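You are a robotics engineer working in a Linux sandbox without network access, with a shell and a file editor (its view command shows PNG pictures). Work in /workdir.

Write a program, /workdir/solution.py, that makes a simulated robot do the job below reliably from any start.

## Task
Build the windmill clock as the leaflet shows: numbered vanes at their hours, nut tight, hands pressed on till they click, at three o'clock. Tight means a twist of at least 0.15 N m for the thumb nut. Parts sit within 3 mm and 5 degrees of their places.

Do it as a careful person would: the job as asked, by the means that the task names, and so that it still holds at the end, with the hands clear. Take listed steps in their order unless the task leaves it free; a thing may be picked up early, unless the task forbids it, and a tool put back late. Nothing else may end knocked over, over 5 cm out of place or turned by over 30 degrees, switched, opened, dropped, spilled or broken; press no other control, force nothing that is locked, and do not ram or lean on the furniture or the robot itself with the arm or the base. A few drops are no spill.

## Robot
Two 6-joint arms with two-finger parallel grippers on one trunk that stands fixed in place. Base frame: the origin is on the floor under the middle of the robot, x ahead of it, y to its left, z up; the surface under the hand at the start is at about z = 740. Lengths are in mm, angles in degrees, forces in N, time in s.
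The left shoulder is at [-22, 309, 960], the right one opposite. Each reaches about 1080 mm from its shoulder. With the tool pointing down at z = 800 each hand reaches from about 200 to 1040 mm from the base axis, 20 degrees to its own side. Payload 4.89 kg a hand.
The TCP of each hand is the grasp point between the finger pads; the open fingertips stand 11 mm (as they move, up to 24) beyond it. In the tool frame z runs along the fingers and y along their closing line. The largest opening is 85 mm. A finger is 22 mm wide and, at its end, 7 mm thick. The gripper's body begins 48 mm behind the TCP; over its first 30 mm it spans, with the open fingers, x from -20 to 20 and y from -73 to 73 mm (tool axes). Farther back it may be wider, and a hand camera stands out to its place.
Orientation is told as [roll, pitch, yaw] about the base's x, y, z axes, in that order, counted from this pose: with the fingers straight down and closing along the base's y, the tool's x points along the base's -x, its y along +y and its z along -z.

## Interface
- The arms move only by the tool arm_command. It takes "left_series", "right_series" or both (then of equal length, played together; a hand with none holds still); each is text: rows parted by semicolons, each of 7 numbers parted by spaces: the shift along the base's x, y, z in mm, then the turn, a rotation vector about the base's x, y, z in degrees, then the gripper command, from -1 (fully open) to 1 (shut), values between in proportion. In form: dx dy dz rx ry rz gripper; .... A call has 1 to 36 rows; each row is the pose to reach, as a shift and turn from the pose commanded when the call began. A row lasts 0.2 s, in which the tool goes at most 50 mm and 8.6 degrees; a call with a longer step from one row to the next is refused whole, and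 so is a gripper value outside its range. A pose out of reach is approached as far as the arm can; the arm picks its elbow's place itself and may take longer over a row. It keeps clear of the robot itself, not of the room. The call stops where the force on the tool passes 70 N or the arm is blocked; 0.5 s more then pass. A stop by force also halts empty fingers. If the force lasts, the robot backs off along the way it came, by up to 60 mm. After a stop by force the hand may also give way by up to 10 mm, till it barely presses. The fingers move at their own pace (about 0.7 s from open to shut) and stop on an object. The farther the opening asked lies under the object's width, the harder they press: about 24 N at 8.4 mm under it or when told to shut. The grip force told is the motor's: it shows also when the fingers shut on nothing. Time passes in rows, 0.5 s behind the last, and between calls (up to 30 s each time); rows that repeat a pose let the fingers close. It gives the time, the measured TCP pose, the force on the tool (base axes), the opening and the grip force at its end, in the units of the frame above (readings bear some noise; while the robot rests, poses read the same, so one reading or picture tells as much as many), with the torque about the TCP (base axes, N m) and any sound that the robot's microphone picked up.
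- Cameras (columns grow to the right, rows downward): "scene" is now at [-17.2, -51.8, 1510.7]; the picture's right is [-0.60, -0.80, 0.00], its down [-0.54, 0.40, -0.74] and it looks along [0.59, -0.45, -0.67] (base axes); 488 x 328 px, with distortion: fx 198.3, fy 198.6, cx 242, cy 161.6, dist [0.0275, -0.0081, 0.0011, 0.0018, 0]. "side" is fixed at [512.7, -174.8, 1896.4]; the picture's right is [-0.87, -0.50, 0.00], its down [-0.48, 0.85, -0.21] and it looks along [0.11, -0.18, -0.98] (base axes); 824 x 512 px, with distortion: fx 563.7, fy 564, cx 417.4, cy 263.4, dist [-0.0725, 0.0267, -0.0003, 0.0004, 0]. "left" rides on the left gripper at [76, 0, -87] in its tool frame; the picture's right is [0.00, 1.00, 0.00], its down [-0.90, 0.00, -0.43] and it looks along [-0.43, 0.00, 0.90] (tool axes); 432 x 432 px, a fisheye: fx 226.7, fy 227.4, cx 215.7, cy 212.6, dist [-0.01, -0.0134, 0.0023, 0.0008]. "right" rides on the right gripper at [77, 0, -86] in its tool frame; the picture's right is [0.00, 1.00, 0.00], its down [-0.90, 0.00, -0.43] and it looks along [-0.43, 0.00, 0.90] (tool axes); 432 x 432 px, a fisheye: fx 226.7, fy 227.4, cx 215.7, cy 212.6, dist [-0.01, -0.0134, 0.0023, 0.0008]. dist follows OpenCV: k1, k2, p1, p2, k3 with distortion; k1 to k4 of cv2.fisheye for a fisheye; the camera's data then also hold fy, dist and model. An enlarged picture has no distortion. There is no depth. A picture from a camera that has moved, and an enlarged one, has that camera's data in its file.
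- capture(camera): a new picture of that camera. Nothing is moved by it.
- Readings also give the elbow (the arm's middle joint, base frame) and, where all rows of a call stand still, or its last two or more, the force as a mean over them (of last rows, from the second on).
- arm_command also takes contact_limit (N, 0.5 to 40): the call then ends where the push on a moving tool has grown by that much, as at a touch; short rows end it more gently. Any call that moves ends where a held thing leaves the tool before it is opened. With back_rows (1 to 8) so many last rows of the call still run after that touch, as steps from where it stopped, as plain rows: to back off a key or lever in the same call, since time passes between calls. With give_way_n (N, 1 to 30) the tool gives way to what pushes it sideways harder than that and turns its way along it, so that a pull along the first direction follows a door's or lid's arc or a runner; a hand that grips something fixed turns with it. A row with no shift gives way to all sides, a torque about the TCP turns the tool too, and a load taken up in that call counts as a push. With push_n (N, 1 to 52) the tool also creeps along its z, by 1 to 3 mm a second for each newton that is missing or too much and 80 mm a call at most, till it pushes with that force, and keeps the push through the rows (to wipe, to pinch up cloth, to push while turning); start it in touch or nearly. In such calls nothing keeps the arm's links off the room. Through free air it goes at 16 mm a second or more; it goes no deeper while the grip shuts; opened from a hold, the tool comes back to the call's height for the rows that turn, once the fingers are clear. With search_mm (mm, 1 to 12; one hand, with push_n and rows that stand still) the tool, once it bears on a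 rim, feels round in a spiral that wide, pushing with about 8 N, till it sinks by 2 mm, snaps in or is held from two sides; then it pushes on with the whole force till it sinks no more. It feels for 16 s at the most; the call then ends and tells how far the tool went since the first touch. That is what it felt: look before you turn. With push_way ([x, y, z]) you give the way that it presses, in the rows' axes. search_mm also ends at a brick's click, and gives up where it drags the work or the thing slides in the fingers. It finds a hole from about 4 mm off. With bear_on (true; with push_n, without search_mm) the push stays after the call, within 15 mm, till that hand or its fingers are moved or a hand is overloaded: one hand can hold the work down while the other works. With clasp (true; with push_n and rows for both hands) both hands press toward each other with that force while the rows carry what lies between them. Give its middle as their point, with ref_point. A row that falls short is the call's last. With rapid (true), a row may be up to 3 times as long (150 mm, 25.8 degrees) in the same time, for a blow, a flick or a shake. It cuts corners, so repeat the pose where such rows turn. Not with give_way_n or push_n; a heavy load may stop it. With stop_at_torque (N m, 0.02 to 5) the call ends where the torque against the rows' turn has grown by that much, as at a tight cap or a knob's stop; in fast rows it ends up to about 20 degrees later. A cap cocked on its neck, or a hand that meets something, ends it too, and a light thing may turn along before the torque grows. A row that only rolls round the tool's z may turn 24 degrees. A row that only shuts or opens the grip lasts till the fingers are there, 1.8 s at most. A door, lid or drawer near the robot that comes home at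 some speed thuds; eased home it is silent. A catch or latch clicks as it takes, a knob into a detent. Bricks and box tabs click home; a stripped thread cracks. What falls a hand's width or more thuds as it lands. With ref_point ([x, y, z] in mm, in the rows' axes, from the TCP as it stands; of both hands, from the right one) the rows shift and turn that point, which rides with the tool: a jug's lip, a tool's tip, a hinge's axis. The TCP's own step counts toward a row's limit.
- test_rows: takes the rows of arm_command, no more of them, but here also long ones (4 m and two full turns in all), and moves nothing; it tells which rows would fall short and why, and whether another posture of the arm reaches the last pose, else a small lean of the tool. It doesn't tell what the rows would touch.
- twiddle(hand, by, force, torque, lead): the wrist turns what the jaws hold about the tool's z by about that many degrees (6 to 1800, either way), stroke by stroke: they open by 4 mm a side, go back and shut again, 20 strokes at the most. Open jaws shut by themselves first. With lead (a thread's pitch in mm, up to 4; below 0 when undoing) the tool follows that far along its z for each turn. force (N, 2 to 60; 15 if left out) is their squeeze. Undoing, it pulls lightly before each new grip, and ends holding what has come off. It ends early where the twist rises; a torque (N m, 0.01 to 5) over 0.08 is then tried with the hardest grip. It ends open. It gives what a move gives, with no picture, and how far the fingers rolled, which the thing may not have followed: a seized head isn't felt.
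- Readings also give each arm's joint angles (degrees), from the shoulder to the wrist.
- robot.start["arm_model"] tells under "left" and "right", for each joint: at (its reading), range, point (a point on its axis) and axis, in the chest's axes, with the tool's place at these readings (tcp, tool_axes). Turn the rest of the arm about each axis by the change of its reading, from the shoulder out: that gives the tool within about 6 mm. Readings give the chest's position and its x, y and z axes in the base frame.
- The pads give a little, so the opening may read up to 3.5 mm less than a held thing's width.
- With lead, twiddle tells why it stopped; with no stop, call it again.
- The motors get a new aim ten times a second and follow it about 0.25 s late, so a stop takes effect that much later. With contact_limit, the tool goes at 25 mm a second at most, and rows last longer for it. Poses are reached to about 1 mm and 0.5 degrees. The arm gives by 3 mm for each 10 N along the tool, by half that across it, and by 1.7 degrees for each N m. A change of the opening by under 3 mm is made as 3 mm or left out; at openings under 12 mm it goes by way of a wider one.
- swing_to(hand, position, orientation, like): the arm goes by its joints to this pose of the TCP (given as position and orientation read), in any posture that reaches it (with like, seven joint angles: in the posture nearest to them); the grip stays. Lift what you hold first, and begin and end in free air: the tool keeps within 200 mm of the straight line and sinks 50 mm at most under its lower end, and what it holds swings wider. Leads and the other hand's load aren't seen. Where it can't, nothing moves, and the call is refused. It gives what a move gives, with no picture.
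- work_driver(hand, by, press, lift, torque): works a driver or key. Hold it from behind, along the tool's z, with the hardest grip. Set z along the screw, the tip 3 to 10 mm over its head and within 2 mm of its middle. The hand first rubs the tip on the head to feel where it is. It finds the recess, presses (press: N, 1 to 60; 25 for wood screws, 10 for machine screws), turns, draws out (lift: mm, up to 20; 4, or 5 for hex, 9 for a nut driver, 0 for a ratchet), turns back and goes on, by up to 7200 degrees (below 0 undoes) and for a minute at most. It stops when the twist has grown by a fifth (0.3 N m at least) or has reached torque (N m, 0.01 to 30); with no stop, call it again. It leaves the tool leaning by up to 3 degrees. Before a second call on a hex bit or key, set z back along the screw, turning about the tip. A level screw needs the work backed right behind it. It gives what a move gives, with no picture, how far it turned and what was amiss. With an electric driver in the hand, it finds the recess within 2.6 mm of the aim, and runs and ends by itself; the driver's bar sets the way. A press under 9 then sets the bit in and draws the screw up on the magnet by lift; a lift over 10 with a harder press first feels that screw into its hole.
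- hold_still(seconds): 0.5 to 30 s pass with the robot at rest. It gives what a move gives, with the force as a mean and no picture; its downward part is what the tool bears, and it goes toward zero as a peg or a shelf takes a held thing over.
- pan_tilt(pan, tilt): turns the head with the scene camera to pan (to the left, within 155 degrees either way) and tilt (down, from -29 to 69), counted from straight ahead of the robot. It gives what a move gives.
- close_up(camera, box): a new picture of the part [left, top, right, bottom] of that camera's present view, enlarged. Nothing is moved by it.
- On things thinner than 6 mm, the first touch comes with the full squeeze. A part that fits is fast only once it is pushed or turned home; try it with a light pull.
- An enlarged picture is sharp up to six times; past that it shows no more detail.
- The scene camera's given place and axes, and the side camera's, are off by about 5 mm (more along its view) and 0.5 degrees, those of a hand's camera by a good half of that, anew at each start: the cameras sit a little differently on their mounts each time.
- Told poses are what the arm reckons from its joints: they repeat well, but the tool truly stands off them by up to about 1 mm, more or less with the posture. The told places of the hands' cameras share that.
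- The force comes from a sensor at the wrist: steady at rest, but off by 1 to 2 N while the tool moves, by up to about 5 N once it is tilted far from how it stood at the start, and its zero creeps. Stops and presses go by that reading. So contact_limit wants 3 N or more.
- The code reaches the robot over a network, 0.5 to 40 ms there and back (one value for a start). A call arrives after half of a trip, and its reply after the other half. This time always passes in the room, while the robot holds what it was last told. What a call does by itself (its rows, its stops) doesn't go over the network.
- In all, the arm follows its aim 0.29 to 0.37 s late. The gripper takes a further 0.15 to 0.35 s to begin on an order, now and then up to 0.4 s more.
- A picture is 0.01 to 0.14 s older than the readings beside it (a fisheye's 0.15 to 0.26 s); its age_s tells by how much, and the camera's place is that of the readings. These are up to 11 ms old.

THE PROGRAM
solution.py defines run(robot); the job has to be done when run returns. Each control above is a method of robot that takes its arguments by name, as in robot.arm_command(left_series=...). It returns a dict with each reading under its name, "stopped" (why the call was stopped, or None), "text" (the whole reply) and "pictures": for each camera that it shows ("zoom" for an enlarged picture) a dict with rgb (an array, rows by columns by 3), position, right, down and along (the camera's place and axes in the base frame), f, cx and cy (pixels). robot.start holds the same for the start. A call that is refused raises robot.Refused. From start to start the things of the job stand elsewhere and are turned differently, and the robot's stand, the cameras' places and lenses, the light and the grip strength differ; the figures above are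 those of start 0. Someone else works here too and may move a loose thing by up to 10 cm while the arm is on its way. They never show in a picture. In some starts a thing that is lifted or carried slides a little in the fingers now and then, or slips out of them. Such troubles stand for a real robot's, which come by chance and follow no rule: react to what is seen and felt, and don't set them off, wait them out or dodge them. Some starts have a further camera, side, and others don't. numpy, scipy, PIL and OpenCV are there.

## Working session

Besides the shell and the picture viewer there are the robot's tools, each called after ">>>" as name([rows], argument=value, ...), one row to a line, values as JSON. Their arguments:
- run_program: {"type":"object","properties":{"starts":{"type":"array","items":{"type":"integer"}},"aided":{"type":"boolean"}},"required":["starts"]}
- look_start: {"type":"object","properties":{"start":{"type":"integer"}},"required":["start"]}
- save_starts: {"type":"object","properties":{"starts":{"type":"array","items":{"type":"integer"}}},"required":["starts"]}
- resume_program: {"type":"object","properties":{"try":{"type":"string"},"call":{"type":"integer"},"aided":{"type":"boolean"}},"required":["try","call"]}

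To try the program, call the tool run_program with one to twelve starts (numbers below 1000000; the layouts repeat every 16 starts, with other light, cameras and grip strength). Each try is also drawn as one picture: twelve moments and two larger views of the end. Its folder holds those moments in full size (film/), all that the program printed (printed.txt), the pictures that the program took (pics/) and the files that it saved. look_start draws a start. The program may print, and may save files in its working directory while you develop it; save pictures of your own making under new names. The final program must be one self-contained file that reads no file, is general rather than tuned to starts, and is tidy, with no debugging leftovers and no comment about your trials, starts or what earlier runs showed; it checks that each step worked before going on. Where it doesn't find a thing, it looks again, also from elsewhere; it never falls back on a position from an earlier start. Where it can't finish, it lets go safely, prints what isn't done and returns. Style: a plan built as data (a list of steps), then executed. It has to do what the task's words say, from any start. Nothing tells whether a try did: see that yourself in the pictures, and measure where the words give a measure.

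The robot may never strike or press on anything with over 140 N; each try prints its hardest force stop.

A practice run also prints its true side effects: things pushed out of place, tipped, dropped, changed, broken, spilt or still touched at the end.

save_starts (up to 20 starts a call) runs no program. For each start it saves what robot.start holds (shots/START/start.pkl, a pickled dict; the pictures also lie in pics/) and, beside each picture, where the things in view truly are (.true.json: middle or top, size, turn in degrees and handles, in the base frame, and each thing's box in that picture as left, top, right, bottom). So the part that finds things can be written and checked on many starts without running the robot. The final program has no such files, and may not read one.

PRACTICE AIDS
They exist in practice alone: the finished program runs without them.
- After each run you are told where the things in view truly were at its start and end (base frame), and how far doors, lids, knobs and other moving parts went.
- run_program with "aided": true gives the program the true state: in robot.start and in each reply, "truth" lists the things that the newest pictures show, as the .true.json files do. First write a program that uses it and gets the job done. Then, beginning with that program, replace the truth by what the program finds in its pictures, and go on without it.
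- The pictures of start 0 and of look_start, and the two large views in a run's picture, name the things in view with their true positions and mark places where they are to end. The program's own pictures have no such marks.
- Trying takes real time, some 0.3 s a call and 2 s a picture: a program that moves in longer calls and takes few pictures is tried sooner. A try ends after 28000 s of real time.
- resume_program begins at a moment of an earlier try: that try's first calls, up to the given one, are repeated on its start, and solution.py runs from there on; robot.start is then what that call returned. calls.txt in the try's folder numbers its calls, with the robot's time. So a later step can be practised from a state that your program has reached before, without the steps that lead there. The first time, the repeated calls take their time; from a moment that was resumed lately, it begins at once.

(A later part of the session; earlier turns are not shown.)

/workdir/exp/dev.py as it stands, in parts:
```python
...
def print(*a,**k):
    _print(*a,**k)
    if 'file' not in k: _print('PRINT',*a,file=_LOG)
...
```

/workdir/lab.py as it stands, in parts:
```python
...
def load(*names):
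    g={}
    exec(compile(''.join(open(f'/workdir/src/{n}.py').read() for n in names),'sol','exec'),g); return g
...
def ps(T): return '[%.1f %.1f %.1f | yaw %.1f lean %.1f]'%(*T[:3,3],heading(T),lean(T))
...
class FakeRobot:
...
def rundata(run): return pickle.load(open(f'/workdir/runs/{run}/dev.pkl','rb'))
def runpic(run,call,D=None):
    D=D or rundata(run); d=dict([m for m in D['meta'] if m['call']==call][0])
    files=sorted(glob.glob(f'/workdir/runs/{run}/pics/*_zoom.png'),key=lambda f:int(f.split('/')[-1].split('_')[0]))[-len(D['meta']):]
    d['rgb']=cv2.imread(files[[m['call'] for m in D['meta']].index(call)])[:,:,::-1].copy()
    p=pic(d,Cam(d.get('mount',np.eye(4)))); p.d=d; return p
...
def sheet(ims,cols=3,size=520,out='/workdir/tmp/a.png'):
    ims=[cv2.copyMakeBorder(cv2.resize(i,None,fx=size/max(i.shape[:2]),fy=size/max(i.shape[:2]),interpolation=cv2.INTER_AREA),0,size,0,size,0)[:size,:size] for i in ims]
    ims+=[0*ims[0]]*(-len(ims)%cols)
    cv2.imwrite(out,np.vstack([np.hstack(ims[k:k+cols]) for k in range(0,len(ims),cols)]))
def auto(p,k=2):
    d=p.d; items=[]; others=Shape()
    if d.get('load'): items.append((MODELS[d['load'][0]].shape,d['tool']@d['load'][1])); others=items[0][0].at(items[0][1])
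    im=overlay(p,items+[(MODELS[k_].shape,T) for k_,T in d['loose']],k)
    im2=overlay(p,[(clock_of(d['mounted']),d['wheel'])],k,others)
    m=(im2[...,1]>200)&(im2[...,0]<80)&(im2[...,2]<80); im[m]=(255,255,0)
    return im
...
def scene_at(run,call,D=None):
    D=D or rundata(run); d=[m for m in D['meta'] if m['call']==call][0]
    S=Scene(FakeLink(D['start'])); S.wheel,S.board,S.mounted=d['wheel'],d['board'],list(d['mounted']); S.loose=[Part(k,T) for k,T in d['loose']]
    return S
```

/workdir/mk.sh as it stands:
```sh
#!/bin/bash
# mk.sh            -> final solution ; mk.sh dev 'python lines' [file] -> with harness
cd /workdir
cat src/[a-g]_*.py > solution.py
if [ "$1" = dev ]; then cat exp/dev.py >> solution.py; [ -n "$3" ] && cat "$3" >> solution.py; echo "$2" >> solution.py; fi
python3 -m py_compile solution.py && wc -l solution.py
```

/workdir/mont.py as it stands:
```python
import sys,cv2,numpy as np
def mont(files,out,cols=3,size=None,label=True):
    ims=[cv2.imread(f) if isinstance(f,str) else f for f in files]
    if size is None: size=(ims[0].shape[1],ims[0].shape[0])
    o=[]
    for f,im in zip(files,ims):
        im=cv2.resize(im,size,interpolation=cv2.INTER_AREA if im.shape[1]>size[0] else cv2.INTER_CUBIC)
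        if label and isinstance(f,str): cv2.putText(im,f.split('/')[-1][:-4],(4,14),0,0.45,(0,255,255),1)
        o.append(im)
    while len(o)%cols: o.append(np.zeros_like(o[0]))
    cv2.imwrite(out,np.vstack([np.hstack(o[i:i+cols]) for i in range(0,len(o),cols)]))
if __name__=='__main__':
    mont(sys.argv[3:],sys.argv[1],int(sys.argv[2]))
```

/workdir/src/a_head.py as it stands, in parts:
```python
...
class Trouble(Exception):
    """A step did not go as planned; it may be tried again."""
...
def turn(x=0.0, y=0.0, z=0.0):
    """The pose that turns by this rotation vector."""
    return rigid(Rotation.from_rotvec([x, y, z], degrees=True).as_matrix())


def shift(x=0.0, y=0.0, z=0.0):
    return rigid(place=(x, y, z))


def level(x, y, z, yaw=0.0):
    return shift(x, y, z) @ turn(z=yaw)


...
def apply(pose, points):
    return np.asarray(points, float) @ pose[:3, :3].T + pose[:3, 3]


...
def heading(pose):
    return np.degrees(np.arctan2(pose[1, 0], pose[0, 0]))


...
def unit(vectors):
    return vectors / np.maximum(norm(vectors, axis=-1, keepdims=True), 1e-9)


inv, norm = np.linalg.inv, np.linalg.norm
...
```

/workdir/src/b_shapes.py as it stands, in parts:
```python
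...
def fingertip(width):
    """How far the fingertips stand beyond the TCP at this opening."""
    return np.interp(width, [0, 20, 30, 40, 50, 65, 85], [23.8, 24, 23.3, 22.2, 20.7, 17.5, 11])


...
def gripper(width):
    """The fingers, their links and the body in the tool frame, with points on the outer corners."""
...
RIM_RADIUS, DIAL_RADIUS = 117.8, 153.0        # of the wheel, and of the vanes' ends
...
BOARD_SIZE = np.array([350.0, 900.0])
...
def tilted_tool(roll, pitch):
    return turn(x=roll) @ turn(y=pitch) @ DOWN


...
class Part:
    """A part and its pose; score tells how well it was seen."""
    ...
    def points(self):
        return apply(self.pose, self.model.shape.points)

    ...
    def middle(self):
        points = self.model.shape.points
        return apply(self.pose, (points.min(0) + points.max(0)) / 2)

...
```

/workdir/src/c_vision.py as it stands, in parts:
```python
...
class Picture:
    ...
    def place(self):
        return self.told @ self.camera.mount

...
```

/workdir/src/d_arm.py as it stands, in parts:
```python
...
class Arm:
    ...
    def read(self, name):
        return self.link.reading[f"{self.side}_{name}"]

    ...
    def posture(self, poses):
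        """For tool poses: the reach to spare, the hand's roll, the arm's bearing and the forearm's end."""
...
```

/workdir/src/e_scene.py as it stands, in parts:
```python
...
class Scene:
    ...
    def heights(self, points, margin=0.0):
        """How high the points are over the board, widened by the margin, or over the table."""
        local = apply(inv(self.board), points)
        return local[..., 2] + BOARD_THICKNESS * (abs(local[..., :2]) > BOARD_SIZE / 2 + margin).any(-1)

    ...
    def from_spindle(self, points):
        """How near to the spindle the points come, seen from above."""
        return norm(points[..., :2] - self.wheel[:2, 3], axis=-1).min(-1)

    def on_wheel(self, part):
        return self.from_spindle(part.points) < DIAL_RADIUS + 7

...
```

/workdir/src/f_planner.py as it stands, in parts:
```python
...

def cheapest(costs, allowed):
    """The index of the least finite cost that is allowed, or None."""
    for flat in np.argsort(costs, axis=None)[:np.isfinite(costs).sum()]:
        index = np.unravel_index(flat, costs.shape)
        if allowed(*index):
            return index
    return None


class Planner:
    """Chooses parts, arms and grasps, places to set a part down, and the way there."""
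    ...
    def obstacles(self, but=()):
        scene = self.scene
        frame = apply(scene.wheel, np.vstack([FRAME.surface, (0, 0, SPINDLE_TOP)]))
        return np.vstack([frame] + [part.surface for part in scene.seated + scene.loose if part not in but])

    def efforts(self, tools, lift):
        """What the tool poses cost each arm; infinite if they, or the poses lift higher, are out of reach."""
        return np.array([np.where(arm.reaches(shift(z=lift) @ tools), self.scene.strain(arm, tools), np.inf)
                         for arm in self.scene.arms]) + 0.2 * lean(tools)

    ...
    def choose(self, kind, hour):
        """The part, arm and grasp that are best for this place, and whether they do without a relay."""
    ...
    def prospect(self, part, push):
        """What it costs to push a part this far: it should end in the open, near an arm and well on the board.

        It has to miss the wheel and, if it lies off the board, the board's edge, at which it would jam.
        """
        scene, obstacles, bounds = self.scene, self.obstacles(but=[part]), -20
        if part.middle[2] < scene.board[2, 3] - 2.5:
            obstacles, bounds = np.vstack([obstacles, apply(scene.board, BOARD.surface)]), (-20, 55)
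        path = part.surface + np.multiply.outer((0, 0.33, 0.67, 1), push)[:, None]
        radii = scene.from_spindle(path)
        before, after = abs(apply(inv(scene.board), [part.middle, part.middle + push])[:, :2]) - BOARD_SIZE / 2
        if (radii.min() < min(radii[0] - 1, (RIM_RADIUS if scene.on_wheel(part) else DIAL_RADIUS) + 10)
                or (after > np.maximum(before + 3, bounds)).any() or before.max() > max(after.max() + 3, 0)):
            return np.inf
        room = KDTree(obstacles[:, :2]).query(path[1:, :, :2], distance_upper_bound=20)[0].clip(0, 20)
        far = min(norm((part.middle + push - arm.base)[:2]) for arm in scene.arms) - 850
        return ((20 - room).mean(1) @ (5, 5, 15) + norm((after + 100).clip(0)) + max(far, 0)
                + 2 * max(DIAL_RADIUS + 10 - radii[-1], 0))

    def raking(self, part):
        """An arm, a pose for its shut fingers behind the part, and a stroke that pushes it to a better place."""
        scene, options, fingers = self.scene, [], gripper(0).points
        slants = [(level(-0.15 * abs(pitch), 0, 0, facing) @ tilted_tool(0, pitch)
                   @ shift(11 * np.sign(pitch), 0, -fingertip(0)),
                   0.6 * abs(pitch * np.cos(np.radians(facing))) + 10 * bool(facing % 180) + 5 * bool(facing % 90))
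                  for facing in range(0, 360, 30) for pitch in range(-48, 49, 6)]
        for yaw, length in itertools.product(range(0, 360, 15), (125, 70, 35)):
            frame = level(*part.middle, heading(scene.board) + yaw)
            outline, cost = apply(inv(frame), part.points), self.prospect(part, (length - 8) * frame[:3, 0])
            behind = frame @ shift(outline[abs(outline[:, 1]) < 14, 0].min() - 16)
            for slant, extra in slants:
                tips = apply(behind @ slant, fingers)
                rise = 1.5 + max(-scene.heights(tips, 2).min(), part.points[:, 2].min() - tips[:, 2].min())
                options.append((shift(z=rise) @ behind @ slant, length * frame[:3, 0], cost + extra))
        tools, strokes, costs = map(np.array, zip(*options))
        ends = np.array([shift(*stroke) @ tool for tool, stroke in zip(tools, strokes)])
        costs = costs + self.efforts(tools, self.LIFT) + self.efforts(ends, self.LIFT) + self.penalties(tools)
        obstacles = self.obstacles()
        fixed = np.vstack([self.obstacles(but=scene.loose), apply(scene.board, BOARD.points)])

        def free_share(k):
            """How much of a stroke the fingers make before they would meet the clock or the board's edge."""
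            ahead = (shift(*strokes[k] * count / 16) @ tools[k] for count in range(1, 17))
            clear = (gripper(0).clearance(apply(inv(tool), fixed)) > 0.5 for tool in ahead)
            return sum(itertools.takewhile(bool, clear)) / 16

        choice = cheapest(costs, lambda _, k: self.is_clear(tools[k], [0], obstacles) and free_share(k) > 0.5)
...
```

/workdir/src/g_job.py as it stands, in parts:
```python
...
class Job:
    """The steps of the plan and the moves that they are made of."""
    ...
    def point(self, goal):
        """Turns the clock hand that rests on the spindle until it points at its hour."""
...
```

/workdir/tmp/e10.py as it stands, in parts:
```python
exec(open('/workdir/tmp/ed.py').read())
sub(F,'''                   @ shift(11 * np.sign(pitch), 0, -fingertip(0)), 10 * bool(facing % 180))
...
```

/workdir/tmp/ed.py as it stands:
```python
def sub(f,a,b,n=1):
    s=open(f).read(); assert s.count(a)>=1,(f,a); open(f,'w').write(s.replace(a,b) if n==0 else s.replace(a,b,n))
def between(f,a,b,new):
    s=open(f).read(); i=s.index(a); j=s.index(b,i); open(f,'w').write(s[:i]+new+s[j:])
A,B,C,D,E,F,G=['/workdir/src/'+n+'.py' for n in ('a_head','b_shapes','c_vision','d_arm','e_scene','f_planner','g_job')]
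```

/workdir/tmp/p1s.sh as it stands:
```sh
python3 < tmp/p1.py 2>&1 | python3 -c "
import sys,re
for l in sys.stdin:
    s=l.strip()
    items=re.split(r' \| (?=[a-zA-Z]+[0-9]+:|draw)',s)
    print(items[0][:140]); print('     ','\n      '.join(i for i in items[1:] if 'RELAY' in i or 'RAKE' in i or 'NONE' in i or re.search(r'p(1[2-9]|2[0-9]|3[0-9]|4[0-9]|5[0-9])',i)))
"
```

```bash
cd /workdir && ls runs | grep -E "^04"; grep -v "^     fit" runs/042_start112/log.txt | grep -v "pic " | grep -v "view<" | sed 's/\[(.minute.*//; s/np.float64//g' | cut -c1-210 | head -90
```

```text
040_start112
041_start117
042_start112
043_start112
STEP 12 set vane (plain at 11) call 192
  == choose (('plain', 11), '[1022.6 -178.9 749.8 | yaw -43.9 lean 17.3]', 'right', '[-56.8 -3.3 25.7 | yaw -13.0 lean 49.1]', 104.9, 21, 33, np.False_) cpu 0.1
#193 t309/6 arm_ r approach<take  (855.8 -278.0 874.7) (-13.1 -17.7 -18.5) w 32.8 F (-0.7 1.6 -0.7) Mz -0.02  
#194 t313/11 arm_ r approach<take  (950.9 -125.8 875.0) (-8.2 46.9 119.6) w 32.8 F (0.1 2.8 -0.8) Mz -0.22  
#195 t315/12 arm_ r approach<take  (961.1 -110.2 802.6) (8.4 49.6 142.2) w 32.8 F (0.1 3.2 -0.6) Mz -0.25  
  == examine ('plain', '[1025.2 -177.7 745.6 | yaw -44.5 lean 17.6]', (0.86), '(2.7 1.3 -4.2 -0.9 -0.5 -0.6)') cpu 0.3
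  == choose None cpu 0.0
  == examine ('plain', '[1024.7 -176.8 750.8 | yaw -44.5 lean 15.4]', (0.73), '(-0.6 0.9 5.2 4.3 1.3 0.0)') cpu 0.3
  == choose (('plain', 11), '[1024.7 -176.8 750.8 | yaw -44.5 lean 15.4]', 'right', '[-29.4 -4.8 22.6 | yaw -18.9 lean 50.5]', 104.15, 29, 41, np.False_) cpu 0.0
  == choose (('plain', 11), '[1024.7 -176.8 750.8 | yaw -44.5 lean 15.4]', 'right', '[-29.4 -4.8 22.6 | yaw -18.9 lean 50.5]', 104.15, 29, 41, np.False_) cpu 0.0
#202 t332/32 arm_ r approach<take  (974.1 -169.9 901.8) (-18.3 -20.5 9.3) w 40.7 F (-0.6 1.6 -0.4) Mz -0.06  
#203 t336/36 arm_ r approach<take  (980.2 -133.8 806.0) (-3.4 46.7 132.9) w 40.7 F (0.0 3.2 -0.4) Mz -0.25  
  == examine ('plain', '[1025.3 -178.2 744.5 | yaw -44.5 lean 18.0]', (0.83), '(0.7 -1.4 -6.3 -5.2 -1.8 -0.1)') cpu 0.3
  == choose None cpu 0.0
  == examine ('plain', '[1025.0 -177.3 746.5 | yaw -44.3 lean 15.0]', (0.72), '(-0.3 0.9 1.9 3.3 -0.6 0.3)') cpu 0.3
  == choose None cpu 0.0
  == raking ('right', '[1076.3 -232.7 768.3 | yaw -15.1 lean 42.0]', '(-88.2 88.6 0.0)') cpu 1.0
#210 t354/57 arm_ r rake<approach  (1006.0 -215.0 904.9) (-2.5 -23.6 -2.1) w 0.0 F (-0.5 1.9 0.0) Mz -0.11  
#211 t359/61 arm_ r rake<approach  (1050.7 -225.4 879.2) (-17.9 36.1 136.3) w 0.0 F (-0.3 2.7 -0.3) Mz -0.24  
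#212 t360/63 arm_ r rake<approach  (1057.4 -227.1 790.6) (0.3 42.3 165.1) w 0.0 F (-0.3 2.9 0.2) Mz -0.26  
#213 t363/66 arm_ r rake<approach {'contact_limit': 5} (1076.5 -232.3 768.5) (0.2 42.3 165.1) w 0.0 F (0.0 2.9 0.4) Mz -0.27  
#214 t365/74 arm_ r rake<approach {'contact_limit': 5} (1052.6 -208.0 770.0) (0.2 42.6 165.0) w 0.0 F (-0.4 3.2 0.4) Mz -0.29  STOP stopped in row 9 (right hand): the force on the tool changed by as much as was
#215 t367/76 arm_ r rake<approach  (1029.6 -203.1 794.9) (0.1 42.6 165.0) w 0.0 F (-0.2 2.7 -0.9) Mz -0.25  
  == survey (((19.76296613353745), (350.0), 0), 
  == choose None cpu 0.0
  == examine ('plain', '[1015.2 -151.9 743.4 | yaw -53.4 lean 12.6]', (0.87), '(2.5 1.1 -6.0 -1.3 0.2 -0.7)') cpu 0.3
  == choose None cpu 0.0
  == raking ('right', '[1067.8 -208.9 767.3 | yaw -15.1 lean 42.0]', '(-88.2 88.6 0.0)') cpu 1.0
#226 t394/115 arm_ r rake<approach  (1004.2 -198.2 905.9) (-12.7 -21.8 22.1) w 0.0 F (-1.1 1.8 0.2) Mz -0.09  
#227 t399/119 arm_ r rake<approach  (1049.1 -203.5 789.6) (0.3 42.1 165.0) w 0.0 F (-0.2 3.2 0.0) Mz -0.27  
#228 t401/122 arm_ r rake<approach {'contact_limit': 5} (1068.0 -209.3 767.4) (0.3 42.1 165.0) w 0.0 F (-0.1 2.7 -0.1) Mz -0.25  
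#229 t403/128 arm_ r rake<approach {'contact_limit': 5} (1051.6 -192.0 768.8) (0.2 42.2 164.9) w 0.0 F (-0.1 3.1 -0.4) Mz -0.28  STOP stopped in row 7 (right hand): the force on the tool changed by as much as w
#230 t405/129 arm_ r rake<approach  (1028.6 -186.7 793.2) (0.2 42.3 164.9) w 0.0 F (0.1 3.3 -0.9) Mz -0.32  
  == survey (((12.244446791558085), (350.0), 0), 
  == choose None cpu 0.0
  == examine ('plain', '[1007.0 -142.0 743.3 | yaw -53.5 lean 12.4]', (0.86), '(2.6 1.2 -6.0 -0.9 0.6 -0.5)') cpu 0.4
  == choose None cpu 0.0
  == raking ('right', '[1061.7 -206.5 767.3 | yaw 44.9 lean 42.0]', '(-88.2 88.6 0.0)') cpu 1.1
#241 t438/178 arm_ r rake<approach  (1047.7 -220.7 789.6) (0.2 42.2 -135.0) w 0.0 F (0.1 1.4 0.8) Mz -0.08  
#242 t440/181 arm_ r rake<approach {'contact_limit': 5} (1061.6 -207.2 767.2) (0.2 42.2 -135.0) w 0.0 F (0.1 1.3 0.7) Mz -0.07  
#243 t447/194 arm_ r rake<approach {'contact_limit': 5} (973.7 -118.1 767.6) (0.2 42.2 -135.0) w 0.0 F (0.2 1.1 0.8) Mz -0.06  
#244 t448/195 arm_ r rake<approach  (956.8 -134.9 793.3) (0.2 42.2 -135.0) w 0.0 F (0.3 1.2 0.3) Mz -0.07  
PRINT set vane (plain at 11): the plain is not seen well enough to be grasped
  == find_wheel [648.2 -459.6 749.8 | yaw -44.6 lean 0.0] cpu 2.7
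  == amiss [] cpu 0.8
STEP 12 set vane (plain at 11) call 260
  == survey (((8.463714267867), (350.0), 0), [('plain', '[933.8 -63.9 740.8 | yaw -45.6 lean 0.0]', (0.89)), ('minute hand', '[400.1 -791.3 749.8 | yaw -177.4 lean 0.0]', (0.88)), ('nut', '[310.0 -712.8 749.8 |
  == choose (('plain', 11), '[933.8 -63.9 740.8 | yaw -45.6 lean 0.0]', 'right', '[-21.0 -2.4 25.7 | yaw -0.0 lean 6.0]', 40.0, 29, 41, np.False_) cpu 0.1
#267 t482/255 arm_ r approach<take  (901.2 -85.0 920.8) (-5.7 -2.2 104.4) w 41.6 F (-1.0 0.0 -0.2) Mz 0.01  
#268 t484/256 arm_ r approach<take  (914.1 -53.5 811.3) (-5.8 0.4 134.3) w 41.6 F (-0.3 0.1 0.6) Mz 0.01  
  == examine ('plain', '[934.0 -64.0 740.8 | yaw -45.5 lean 0.0]', (0.66), '(0.2 -0.1 0.0 0.0 0.0 0.1)') cpu 1.4
#271 t487/261 arm_ r take<bring  (916.0 -52.3 790.4) (-5.8 0.4 134.3) w 41.6 F (-0.7 0.3 -0.3) Mz 0.01  
#272 t489/264 arm_ r take<bring {'contact_limit': 7} (917.7 -50.8 768.5) (-5.7 0.4 134.3) w 41.6 F (-1.8 -0.5 2.7) Mz 0.02  
#273 t490/267 arm_ r set_opening<take  (917.7 -50.5 772.6) (-6.1 0.6 134.3) w 0.0 F (-2.5 -0.8 5.1) Mz -0.01  STOP stopped in row 1 (right hand): the force on the tool passed its limit at 70 N (the readings are
   text: stops so far: 1, the hardest at 70 N
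#274 t493/268 arm_ r set_opening<take  (917.4 -50.6 772.4) (-6.1 0.6 134.3) w 40.7 F (-0.3 0.3 0.2) Mz 0.0  
   text: stops so far: 1, the hardest at 70 N
#275 t494/269 arm_ r take<bring  (915.0 -54.2 816.2) (-6.1 0.6 134.3) w 40.7 F (-0.3 0.3 -0.4) Mz 0.0  
   text: stops so far: 1, the hardest at 70 N
PRINT set vane (plain at 11): the fingers did not get hold of the plain
   text: stops so far: 1, the hardest at 70 N
   text: stops so far: 1, the hardest at 70 N
  == find_wheel [647.7 -459.2 749.8 | yaw -44.6 lean 0.0] cpu 2.6
   text: stops so far: 1, the hardest at 70 N
   text: stops so far: 1, the hardest at 70 N
   text: stops so far: 1, the hardest at 70 N
  == amiss [] cpu 0.7
STEP 12 set vane (plain at 11) call 292
  == choose (('plain', 11), '[934.0 -64.0 740.8 | yaw -45.5 lean 0.0]', 'right', '[-21.0 -2.4 25.7 | yaw 180.0 lean 6.0]', 40.0, 29, 41, np.False_) cpu 0.0
#293 t513/297 arm_ r approach<take  (914.1 -54.5 811.2) (6.0 0.0 -45.6) w 40.7 F (-0.6 0.5 0.3) Mz 0.01  
   text: stops so far: 1, the hardest at 70 N
   text: stops so far: 1, the hardest at 70 N
  == examine ('plain', '[941.8 -56.4 740.8 | yaw -47.7 lean 0.0]', (0.77), '(7.8 7.5 -0.0 0.0 0.0 -2.2)') cpu 1.8
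  == choose (('plain', 11), '[941.8 -56.4 740.8 | yaw -47.7 lean 0.0]', 'right', '[-1.8 0.0 24.8 | yaw -0.0 lean 48.0]', 54.4, 37, 53, np.False_) cpu 0.1
#296 t521/305 arm_ r approach<take  (917.5 -35.2 874.8) (-26.1 28.4 88.4) w 52.8 F (0.3 2.3 -0.4) Mz -0.17  
   text: stops so far: 1, the hardest at 70 N
#297 t524/307 arm_ r approach<take  (918.1 -30.4 795.7) (-0.4 47.9 131.7) w 52.8 F (0.2 2.9 -1.2) Mz -0.23  
   text: stops so far: 1, the hardest at 70 N
   text: stops so far: 1, the hardest at 70 N
  == examine ('plain', '[942.1 -56.7 740.8 | yaw -47.8 lean 0.0]', (0.82), '(0.4 -0.3 -0.0 -0.0 -0.0 -0.2)') cpu 0.1
#300 t526/310 arm_ r take<bring  (929.5 -42.6 781.8) (-0.4 47.9 131.7) w 52.8 F (0.1 3.2 -1.2) Mz -0.25  
   text: stops so far: 1, the hardest at 70 N
#301 t528/311 arm_ r take<bring {'contact_limit': 7} (941.0 -55.4 765.8) (-0.4 47.9 131.7) w 52.8 F (0.3 3.2 -0.6) Mz -0.26  
   text: stops so far: 1, the hardest at 70 N
#302 t530/313 arm_ r set_opening<take  (941.0 -55.3 766.3) (-0.4 48.0 131.7) w 34.8 F (0.2 2.9 0.2) Mz -0.29  
   text: stops so far: 1, the hardest at 70 N
  == free_spot [790.9 -261.0 749.8 | yaw 44.9 lean 0.0] cpu 0.4
#303 t535/319 arm_ r carry<set_down  (865.8 -158.8 835.1) (0.1 -33.2 -1.7) w 34.8 F (0.2 2.4 -0.3) Mz -0.18  
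   text: stops so far: 1, the hardest at 70 N
#304 t540/324 arm_ r carry<set_down  (789.9 -262.4 793.4) (0.2 48.1 -135.3) w 34.8 F (0.5 1.2 0.8) Mz -0.04  
```

```bash
cd /workdir && cat > tmp/e11.py <<'EOF'
exec(open('/workdir/tmp/ed.py').read())
between(F,'''        path = part.surface + np.multiply.outer''','''        tools, strokes, costs = map(np.array, zip(*options))''','''        path = part.surface + np.multiply.outer((0, 0.33, 0.67, 1), push)[:, None]
        radii, places = scene.from_spindle(path), np.array([part.middle, part.middle + push])
        before, after = abs(apply(inv(scene.board), places)[:, :2]) - BOARD_SIZE / 2
        far = (np.min([norm((places - arm.base)[:, :2], axis=1) for arm in scene.arms], axis=0) - 850).clip(0)
        if (radii.min() < min(radii[0] - 1, (RIM_RADIUS if scene.on_wheel(part) else DIAL_RADIUS) + 10)
                or (after > np.maximum(before + 3, bounds)).any() or before.max() > max(after.max() + 3, 0)
                or far[1] > max(far[0] + 5, 60)):
            return np.inf
        room = KDTree(obstacles[:, :2]).query(path[1:, :, :2], distance_upper_bound=20)[0].clip(0, 20)
        return ((20 - room).mean(1) @ (5, 5, 15) + norm((after + 100).clip(0)) + far[1]
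                + 2 * max(DIAL_RADIUS + 10 - radii[-1], 0))

    def stands_behind(self, part, way):
        """Poses for shut fingers that are to push the part this way, at its middle or at an end, and their costs."""
        tall = part.model.shape.points[part.model.shape.points[:, 2] > 4]
        for x, cost in ((tall[:, 0].mean(), 0), (0.8 * tall[:, 0].min(), 30), (0.8 * tall[:, 0].max(), 30)):
            frame = level(*apply(part.pose, (x, 0, 0))[:2], 0, way)
            outline = apply(inv(frame) @ part.pose, tall)
            rear, _, top = min(outline[abs(outline[:, 1]) < 12], key=lambda point: point[0])
            for extra, slant in RAKES:
                tool = frame @ shift(rear - 17) @ slant
                tips = apply(tool, gripper(0).points)
                rise = 1.5 + max(-self.scene.heights(tips, 2).min(), part.points[:, 2].min() - tips[:, 2].min())
                if tips[:, 2].min() + rise < top - 3:
                    yield shift(z=rise) @ tool, cost + extra

    def raking(self, part):
        """An arm, a pose for its shut fingers behind the part, and a stroke that pushes it to a better place."""
        scene, options = self.scene, []
        for way in heading(scene.board) + np.arange(0, 360, 15):
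            along = turn(z=way)[:3, 0]
            prospects = {length: self.prospect(part, (length - 8) * along) for length in (125, 70, 35)}
            if min(prospects.values()) < np.inf:
                options += [(tool, length * along, cost + prospect) for tool, cost in self.stands_behind(part, way)
                            for length, prospect in prospects.items()]
        if not options:
            raise Trouble(f"the {part.kind} cannot be pushed anywhere")
''')
sub(F,'''

def cheapest(costs, allowed):''','''

def rake_slant(facing, pitch):
    """A cost and a pose for shut fingers that push along x: they ride up on what they overhang."""
    overhang = abs(pitch * np.cos(np.radians(facing)))
    return (1.5 * overhang + 5 * bool(facing % 90),
            level(-0.2 * overhang, 0, 0, facing) @ tilted_tool(0, pitch) @ shift(11 * np.sign(pitch), 0, -fingertip(0)))


RAKES = [rake_slant(facing, pitch) for facing in range(0, 360, 15) for pitch in range(-48, 49, 6)]


def cheapest(costs, allowed):''')
EOF
python3 tmp/e11.py && ./mk.sh && cat > tmp/q5.py <<'EOF'
from lab import *
for R,c in (('043_start112',201),('043_start112',217),('043_start112',231),('042_start112',240)):
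  D=rundata(R); c=max(m['call'] for m in D['meta'] if m['call']<=c)
  S=scene_at(R,c,D); P=Planner(S)
  part=[p for p in S.loose if p.kind=='plain'][0]; print(R,c,ps(part.pose),ps(inv(S.board)@part.pose))
  for k in range(3):
    t=time.time(); arm,tool,stroke=P.raking(part); print('  ',arm.side,ps(tool),tool[:3,2].round(2),stroke.round(),'board way',(stroke@S.board[:3,:3]).round(),'%.1f s'%(time.time()-t), ps(inv(S.board)@tool@shift(z=24)))
    S.loose.remove(part); part=Part('plain',shift(*stroke-8*unit(stroke))@part.pose); S.loose.append(part)
    c=P.choose('plain',11); print('  ',ps(part.pose),c[2] and (c[1].side,ps(c[2].tool),c[2].cost))
    if c[2]: break
EOF
python3 < tmp/q5.py; bash tmp/p1s.sh | grep -B3 "RAKE.*\[.*\] \["
```

```text
1783 solution.py
043_start112 201 [1025.0 -177.9 745.7 | yaw -44.5 lean 17.6] [66.5 464.8 -4.2 | yaw 0.7 lean 17.6]
   right [1073.4 -237.4 767.4 | yaw 44.9 lean 42.0] [ 0.47  0.47 -0.74] [-88.  89.   0.] board way [-125.   -0.   -0.] 0.2 s [142.9 473.1 -0.3 | yaw 90.0 lean 42.0]
   [942.5 -94.9 745.7 | yaw -44.5 lean 17.6] ('right', '[-11.0 -1.6 25.6 | yaw -6.6 lean 48.3]', 87.65)
043_start112 217 [1020.9 -159.3 744.9 | yaw -52.8 lean 11.7] [50.2 474.8 -4.9 | yaw -7.7 lean 11.7]
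   right [1070.7 -220.7 767.4 | yaw 44.9 lean 42.0] [ 0.47  0.47 -0.74] [-88.  89.   0.] board way [-125.    0.   -0.] 0.2 s [128.8 482.8 -0.3 | yaw 90.0 lean 42.0]
   [938.4 -76.3 744.9 | yaw -52.8 lean 11.7] ('right', '[-39.0 -7.3 22.9 | yaw 180.0 lean 18.0]', 56.5)
043_start112 231 [1043.6 -169.0 740.8 | yaw -52.7 lean 0.0] [73.4 484.1 -9.0 | yaw -7.5 lean 0.0]
   right [1076.3 -240.9 767.3 | yaw 29.9 lean 42.0] [ 0.58  0.33 -0.74] [-35.  61.   0.] board way [-68.  18.  -0.] 0.3 s [151.6 472.0 -0.3 | yaw 75.0 lean 42.0]
   [1012.7 -115.2 740.8 | yaw -52.7 lean 0.0] None
   right [1062.6 -176.7 767.3 | yaw 44.9 lean 42.0] [ 0.47  0.47 -0.74] [-88.  89.   0.] board way [-125.    0.   -0.] 0.2 s [92.2 508.1 -0.3 | yaw 90.0 lean 42.0]
   [930.2 -32.3 740.8 | yaw -52.7 lean 0.0] ('right', '[-11.0 -1.6 25.6 | yaw -6.6 lean 48.3]', 87.65)
042_start112 240 [1004.4 -143.2 749.3 | yaw -53.0 lean 11.3] [27.3 474.7 -0.4 | yaw -7.9 lean 11.3]
   right [1056.1 -202.7 772.8 | yaw 44.9 lean 36.0] [ 0.42  0.41 -0.81] [-88.  89.   0.] board way [-125.    0.   -0.] 0.2 s [105.9 483.4 3.6 | yaw 90.0 lean 36.0]
   [921.9 -60.3 749.3 | yaw -53.0 lean 11.3] ('right', '[-27.5 -7.2 23.4 | yaw 1.9 lean 18.9]', 56.05)
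      draw back right [-134.0 -0.0 42.5 | yaw 180.0 lean 0.0] RAKE
6 [835.3 -14.5 749.9 | yaw -0.2 lean 0.0] 0.6s draw 28 right [-109.7 0.0 30.0 | yaw 90.0 lean 0.0] RAKE
      pla10:l x15 p18 c5
      plain11:RAKE left [1027.3 469.8 769.9 | yaw -150.2 lean 36.0] [-125.    1.    0.]
```

```bash
cd /workdir && cat > tmp/q8.py <<'EOF'
from lab import *
L=pickle.load(open('tmp/layouts.pkl','rb'))
parts,wheel,board=L[6]
J=Job(FakeRobot(6)); S=J.scene; S.wheel,S.board=wheel,board; P=J.planner
part=max([Part(k,p) for k,p in parts if k=='plain'],key=lambda p:p.middle[0]+p.middle[1]); S.loose=[part]
print(ps(part.pose),ps(inv(board)@part.pose),ps(board),S.arms[1].base)
arm=S.arms[1]
for way in heading(board)+np.arange(0,360,15):
    along=turn(z=way)[:3,0]; pr={l:round(P.prospect(part,(l-8)*along),0) for l in (125,70,35)}
    if min(pr.values())<np.inf:
        o=list(P.stands_behind(part,way)); T=np.array([t for t,c in o]); c=np.array([c for t,c in o])+P.efforts(T,35)[1]
        k=c.argmin(); print(round(way),pr,c[k].round(),o[k][1],ps(T[k]),arm.posture(T[k]).spare.round())
EOF
python3 < tmp/q8.py; ls runs | grep -E "start(6|22|38|54)$"; grep -h -A8 "== raking" runs/*_start6/log.txt | cut -c1-200 | head -40
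```

```text
[994.0 447.6 749.3 | yaw -31.7 lean 23.1] [158.0 463.1 -0.6 | yaw -31.4 lean 23.1] [834.0 -14.9 749.9 | yaw -0.2 lean 0.0] [ 60.3 420.  959.9]
180 {125: np.float64(115.0), 70: np.float64(140.0), 35: np.float64(186.0)} 141.0 89.55960043841964 [1026.1 468.5 769.2 | yaw -150.2 lean 42.0] 25.0
016_start6
018_start6
032_start6
035_start6
036_start6
  == raking ('left', '[1018.3 473.0 767.1 | yaw 45.0 lean 42.0]', '(-49.5 -49.5 0.0)') cpu 0.1
#211 t335/560 arm_ l rake<approach  (1018.2 472.7 792.1) (0.3 42.0 -134.8) w 0.0 F (-1.1 1.4 -0.9) Mz -0.16  
#212 t337/563 arm_ l rake<approach {'contact_limit': 5} (1018.1 472.9 767.6) (0.3 42.0 -134.8) w 0.0 F (0.0 1.3 -0.6) Mz -0.08  
#213 t340/572 arm_ l rake<approach {'contact_limit': 8} (998.1 453.9 768.5) (0.4 42.4 -134.5) w 0.0 F (-1.3 1.4 -0.3) Mz -0.16  STOP stopped in row 8 (left hand): the force on the tool changed by as m
#214 t341/577 arm_ l rake<approach  (999.0 453.9 797.0) (0.0 42.0 -134.8) w 0.0 F (-0.6 1.1 -0.9) Mz -0.13  
#215 t346/585 arm_ l view<survey  (819.9 342.6 1153.2) (-0.8 -9.8 0.3) w 0.0 F (0.3 0.1 0.2) Mz -0.02  
#217 pic left survey<find
#218 pic left survey<find
#219 pic left survey<find
--
  == raking ('left', '[1007.0 468.4 767.1 | yaw 60.0 lean 42.0]', '(-35.0 -60.6 0.0)') cpu 0.1
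#224 t364/627 arm_ l rake<approach  (1007.6 468.6 791.7) (-0.2 42.2 -120.1) w 0.0 F (-1.7 1.6 -0.2) Mz -0.2  
#225 t367/631 arm_ l rake<approach {'contact_limit': 5} (1007.7 468.6 767.3) (-0.2 42.1 -120.1) w 0.0 F (-1.3 0.9 -0.5) Mz -0.15  
#226 t369/640 arm_ l rake<approach {'contact_limit': 8} (993.2 445.1 768.6) (0.1 42.5 -119.7) w 0.0 F (-0.7 2.6 2.9) Mz -0.14  STOP stopped in row 8 (left hand): the force on the tool changed by as mu
#227 t370/645 arm_ l rake<approach  (993.7 445.5 797.4) (0.3 41.9 -119.6) w 0.0 F (-1.2 1.3 0.6) Mz -0.16  
#228 t375/651 arm_ l view<survey  (817.7 340.6 1152.8) (-1.1 -10.0 0.1) w 0.0 F (-0.5 0.6 -0.3) Mz -0.04  
#230 pic left survey<find
#231 pic left survey<find
#232 pic left survey<find
--
  == raking ('left', '[1018.3 473.3 766.5 | yaw 45.0 lean 42.0]', '(-49.5 -49.5 0.0)') cpu 0.1
#214 t350/584 arm_ l rake<approach  (1017.9 473.0 791.1) (-0.1 42.2 -134.8) w 0.0 F (-1.7 1.6 0.0) Mz -0.21  
#215 t352/587 arm_ l rake<approach {'contact_limit': 5} (1017.8 473.2 766.5) (-0.1 42.2 -134.8) w 0.0 F (-0.7 1.5 0.1) Mz -0.15  
#216 t354/593 arm_ l rake<approach {'contact_limit': 8} (1000.4 455.7 767.6) (0.1 42.5 -134.6) w 0.0 F (-1.0 1.0 0.5) Mz -0.13  STOP stopped in row 7 (left hand): the force on the tool changed by as m
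#217 t355/598 arm_ l rake<approach  (1000.9 456.3 796.1) (-0.3 42.1 -134.9) w 0.0 F (-0.6 1.1 -0.4) Mz -0.13  
#218 t360/604 arm_ l view<survey  (820.1 343.1 1152.3) (-1.1 -10.0 0.0) w 0.0 F (0.0 0.3 -0.6) Mz -0.02  
#220 pic left survey<find
#221 pic left survey<find
#222 pic left survey<find
--
  == raking ('left', '[1007.2 470.1 766.4 | yaw 60.0 lean 42.0]', '(-35.0 -60.6 0.0)') cpu 0.1
#227 t380/636 arm_ l rake<approach  (1007.6 470.4 791.5) (-0.2 42.1 -120.0) w 0.0 F (-0.9 1.2 -0.1) Mz -0.13  
#228 t382/639 arm_ l rake<approach {'contact_limit': 5} (1007.5 470.5 766.4) (-0.2 42.1 -120.0) w 0.0 F (-1.6 1.3 -0.2) Mz -0.19  
#229 t384/644 arm_ l rake<approach {'contact_limit': 8} (996.9 452.9 768.2) (-0.2 42.1 -120.0) w 0.0 F (-2.3 0.4 1.3) Mz -0.21  STOP stopped in row 7 (left hand): the force on the tool changed by as m
#230 t385/646 arm_ l rake<approach  (997.8 454.2 796.0) (-0.2 42.1 -120.0) w 0.0 F (-1.0 1.3 -0.5) Mz -0.14  
#231 t390/651 arm_ l view<survey  (819.4 343.0 1152.3) (-1.1 -9.9 0.3) w 0.0 F (-0.1 0.4 0.7) Mz -0.03  
#233 pic left survey<find
#234 pic left survey<find
#235 pic left survey<find
--
```

```bash
cd /workdir && for r in 032 035 036; do echo $r; grep -E "== (raking|examine|choose)|^PRINT|^STEP 1[23]|STOP" runs/${r}_start6/log.txt | sed -n '/STEP 12/,/STEP 13/p' | sed 's/np.float64//g' | cut -c1-190; done; cat >> tmp/q8.py <<'EOF'
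loc=inv(S.board)@part.pose
for x in (-58,-39,-21,-3,15,33,57):
    w=(32.3+.3*x)/2
    print(x,[apply(loc,(x,s*w,z)).round(0).tolist() for s in (-1,1) for z in (0,8.8)])
EOF
python3 < tmp/q8.py | tail -8; python3 - <<'EOF'
from lab import *
D=rundata('036_start6'); print([(m['call'],m['tag']) for m in D['meta'] if 190<m['call']<260])
EOF
```

```text
032
STEP 12 set vane (plain at 11) call 207
  == choose None cpu 0.0
  == examine ('plain', '[995.1 448.8 745.3 | yaw -31.7 lean 23.2]', (0.76), '(1.0 0.6 -2.9 -1.4 -0.3 -0.7)') cpu 0.2
  == choose None cpu 0.0
  == raking ('left', '[1018.3 473.0 767.1 | yaw 45.0 lean 42.0]', '(-49.5 -49.5 0.0)') cpu 0.1
#213 t340/572 arm_ l rake<approach {'contact_limit': 8} (998.1 453.9 768.5) (0.4 42.4 -134.5) w 0.0 F (-1.3 1.4 -0.3) Mz -0.16  STOP stopped in row 8 (left hand): the force on the tool chang
  == choose None cpu 0.0
  == examine ('plain', '[989.9 436.6 747.7 | yaw -9.2 lean 30.8]', (0.71), '(1.0 -1.6 -1.3 -11.2 0.5 -1.8)') cpu 0.2
  == choose None cpu 0.0
  == raking ('left', '[1007.0 468.4 767.1 | yaw 60.0 lean 42.0]', '(-35.0 -60.6 0.0)') cpu 0.1
#226 t369/640 arm_ l rake<approach {'contact_limit': 8} (993.2 445.1 768.6) (0.1 42.5 -119.7) w 0.0 F (-0.7 2.6 2.9) Mz -0.14  STOP stopped in row 8 (left hand): the force on the tool change
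  == choose (('plain', 11), '[986.8 429.2 749.6 | yaw -8.1 lean 0.0]', 'left', '[-12.0 -2.4 25.3 | yaw 180.0 lean 6.0]', 37.75, 32, 44, np.False_) cpu 0.0
  == examine ('plain', '[987.1 430.0 749.6 | yaw -8.0 lean 0.0]', (0.68), '(0.3 0.7 -0.0 0.0 0.0 0.1)') cpu 0.9
#241 t402/703 arm_ l set_down<bring {'contact_limit': 4} (908.5 213.5 776.2) (0.0 -0.2 59.6) w 31.8 F (-0.4 -0.4 0.2) Mz -0.01  STOP stopped in row 9 (left hand): the force on the tool chang
  == choose (('plain', 11), '[914.7 223.0 749.5 | yaw 60.0 lean 0.0]', 'left', '[1.7 0.0 26.2 | yaw -0.0 lean 36.0]', 18.799999999999997, 37, 53, np.True_) cpu 0.1
  == examine ('plain', '[914.6 224.5 749.6 | yaw 60.1 lean 0.0]', (0.92), '(-0.1 1.6 0.1 0.0 -0.0 0.1)') cpu 0.0
STEP 13 check vanes call 258
035
STEP 12 set vane (plain at 11) call 210
  == choose None cpu 0.0
  == examine ('plain', '[995.0 449.1 744.5 | yaw -31.6 lean 23.4]', (0.79), '(-0.7 -0.5 -1.3 -0.7 0.1 0.1)') cpu 0.2
  == choose None cpu 0.0
  == raking ('left', '[1018.3 473.3 766.5 | yaw 45.0 lean 42.0]', '(-49.5 -49.5 0.0)') cpu 0.1
#216 t354/593 arm_ l rake<approach {'contact_limit': 8} (1000.4 455.7 767.6) (0.1 42.5 -134.6) w 0.0 F (-1.0 1.0 0.5) Mz -0.13  STOP stopped in row 7 (left hand): the force on the tool chang
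  == choose None cpu 0.0
  == examine ('plain', '[992.1 443.1 745.1 | yaw -24.9 lean 25.9]', (0.7), '(0.8 -0.6 -2.6 -1.0 -0.1 -0.4)') cpu 0.3
  == choose None cpu 0.0
  == raking ('left', '[1007.2 470.1 766.4 | yaw 60.0 lean 42.0]', '(-35.0 -60.6 0.0)') cpu 0.1
#229 t384/644 arm_ l rake<approach {'contact_limit': 8} (996.9 452.9 768.2) (-0.2 42.1 -120.0) w 0.0 F (-2.3 0.4 1.3) Mz -0.21  STOP stopped in row 7 (left hand): the force on the tool chang
  == choose None cpu 0.0
  == examine ('plain', '[994.1 441.5 746.1 | yaw -17.1 lean 23.7]', (0.78), '(0.2 -0.5 -1.4 -1.2 0.8 -0.4)') cpu 0.3
  == choose None cpu 0.0
  == raking ('left', '[1023.0 472.0 767.5 | yaw -135.0 lean 30.0]', '(-49.5 -49.5 -0.0)') cpu 0.1
#243 t419/707 arm_ l rake<approach {'contact_limit': 8} (1004.2 454.0 768.3) (0.1 -30.2 45.0) w 0.0 F (-1.0 1.2 -0.2) Mz -0.13  STOP stopped in row 8 (left hand): the force on the tool chang
  == choose None cpu 0.0
  == examine ('plain', '[991.9 435.5 747.0 | yaw -7.5 lean 26.8]', (0.73), '(0.5 -2.1 -1.9 -7.8 1.0 -1.5)') cpu 0.2
  == choose None cpu 0.0
  == raking ('left', '[1024.3 469.9 766.4 | yaw 45.0 lean 42.0]', '(-49.5 -49.5 0.0)') cpu 0.1
#256 t448/765 arm_ l rake<approach {'contact_limit': 8} (998.5 446.0 768.7) (0.3 42.4 -134.8) w 0.0 F (-2.3 3.8 2.4) Mz -0.19  STOP stopped in row 10 (left hand): the force on the tool chang
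  == choose (('plain', 11), '[987.9 428.6 748.9 | yaw -9.0 lean 0.0]', 'left', '[-12.0 -2.4 25.3 | yaw 180.0 lean 6.0]', 37.75, 32, 44, np.False_) cpu 0.0
  == examine ('plain', '[987.1 428.7 748.9 | yaw -9.0 lean 0.0]', (0.69), '(-0.8 0.1 0.0 0.0 0.0 -0.0)') cpu 1.2
#271 t481/831 arm_ l set_down<bring {'contact_limit': 4} (904.0 217.8 776.3) (-0.1 -0.1 30.1) w 31.8 F (-0.4 -1.0 1.0) Mz 0.0  STOP stopped in row 9 (left hand): the force on the tool change
  == choose (('plain', 11), '[915.1 222.9 748.9 | yaw 30.1 lean 0.0]', 'left', '[1.7 0.0 26.2 | yaw -0.0 lean 36.0]', 18.799999999999997, 37, 53, np.True_) cpu 0.1
  == examine ('plain', '[915.2 224.5 748.9 | yaw 30.2 lean 0.0]', (0.86), '(0.1 1.6 0.0 0.0 -0.0 0.1)') cpu 0.0
STEP 13 check parts call 291
036
STEP 12 set vane (plain at 11) call 218
  == choose None cpu 0.0
  == examine ('plain', '[995.2 449.1 745.0 | yaw -31.7 lean 23.2]', (0.75), '(1.1 0.7 -3.4 -1.4 -0.2 -0.7)') cpu 0.2
  == choose None cpu 0.0
  == raking ('left', '[1018.6 472.2 766.9 | yaw 43.3 lean 42.0]', '(-51.0 -48.0 0.0)') cpu 0.3
#224 t375/576 arm_ l rake<approach {'contact_limit': 8} (994.9 450.3 767.3) (-0.1 42.0 -136.9) w 0.0 F (-1.6 2.3 -0.2) Mz -0.26  STOP stopped in row 9 (left hand): the force on the tool chan
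  == choose None cpu 0.0
  == examine ('plain', '[987.5 439.7 746.8 | yaw -7.6 lean 26.8]', (0.74), '(1.9 -0.9 -4.6 -9.6 -0.3 -1.7)') cpu 0.2
  == choose None cpu 0.0
  == raking ('left', '[1011.8 473.2 768.0 | yaw -127.6 lean 30.0]', '(-42.7 -55.5 0.0)') cpu 0.3
#237 t407/633 arm_ l rake<approach {'contact_limit': 8} (991.4 449.2 768.9) (0.1 -30.3 52.6) w 0.0 F (-2.2 2.7 1.2) Mz -0.14  STOP stopped in row 10 (left hand): the force on the tool change
  == choose (('plain', 11), '[981.1 426.4 749.4 | yaw -9.2 lean 0.0]', 'left', '[-12.0 -2.4 25.3 | yaw 180.0 lean 6.0]', 37.75, 32, 44, np.False_) cpu 0.0
  == examine ('plain', '[980.8 427.0 749.3 | yaw -9.2 lean 0.2]', (0.69), '(-0.3 0.6 -0.1 0.1 0.2 0.0)') cpu 1.0
#252 t437/684 arm_ l set_down<bring {'contact_limit': 4} (909.0 214.4 776.0) (0.2 0.4 59.7) w 31.8 F (-0.5 -0.2 0.4) Mz 0.02  STOP stopped in row 10 (left hand): the force on the tool change
  == choose (('plain', 11), '[915.4 225.1 749.4 | yaw 60.0 lean 0.0]', 'left', '[1.7 0.0 26.2 | yaw -0.0 lean 36.0]', 18.799999999999997, 37, 53, np.True_) cpu 0.1
  == examine ('plain', '[915.5 225.4 749.4 | yaw 59.8 lean 0.0]', (0.91), '(0.1 0.3 0.0 0.0 -0.0 -0.2)') cpu 0.0
STEP 13 check parts call 269
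180 {125: np.float64(115.0), 70: np.float64(140.0), 35: np.float64(186.0)} 141.0 89.55960043841964 [1026.1 468.5 769.2 | yaw -150.2 lean 42.0] 25.0
-58 [[105.0, 488.0, -1.0], [106.0, 491.0, 7.0], [112.0, 499.0, -6.0], [114.0, 502.0, 2.0]]
-39 [[120.0, 475.0, 1.0], [121.0, 479.0, 10.0], [130.0, 491.0, -7.0], [131.0, 495.0, 2.0]]
-21 [[134.0, 464.0, 3.0], [135.0, 467.0, 12.0], [147.0, 484.0, -7.0], [148.0, 487.0, 1.0]]
-3 [[148.0, 453.0, 5.0], [149.0, 456.0, 13.0], [163.0, 477.0, -7.0], [165.0, 480.0, 1.0]]
15 [[162.0, 441.0, 7.0], [163.0, 444.0, 15.0], [180.0, 470.0, -7.0], [181.0, 473.0, 1.0]]
33 [[176.0, 430.0, 9.0], [177.0, 433.0, 17.0], [197.0, 462.0, -7.0], [198.0, 465.0, 1.0]]
57 [[194.0, 414.0, 12.0], [196.0, 417.0, 20.0], [219.0, 453.0, -7.0], [220.0, 456.0, 1.0]]
[(196, 'measure_load<measure_both'), (201, 'look_at_seat<release'), (204, 'examine<approach'), (207, 'examine<approach'), (213, 'measure_load<measure_both'), (218, 'look_at_seat<release'), (221, 'examine<inspect'), (228, 'survey<find'), (229, 'survey<find'), (230, 'survey<find'), (231, 'survey<find'), (234, 'examine<inspect'), (241, 'survey<find'), (242, 'survey<find'), (243, 'survey<find'), (244, 'survey<find'), (247, 'examine<approach'), (258, 'examine<approach')]
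```

```bash
cd /workdir && python3 - <<'EOF'
from lab import *
D=rundata('036_start6')
ims=[cv2.imread(glob.glob('shots/6/pics/*scene.png')[0])]
s=glob.glob('shots/6/pics/*side.png')
ims+=[cv2.imread(s[0])] if s else [cv2.imread(glob.glob('shots/6/pics/*left.png')[0])]
for c in (221,234,247): ims.append(auto(runpic('036_start6',c,D)))
ims.append(cv2.imread(glob.glob('shots/2/pics/*scene.png')[0]))
sheet(ims,3,600)
EOF
```

```text
(no output)
```

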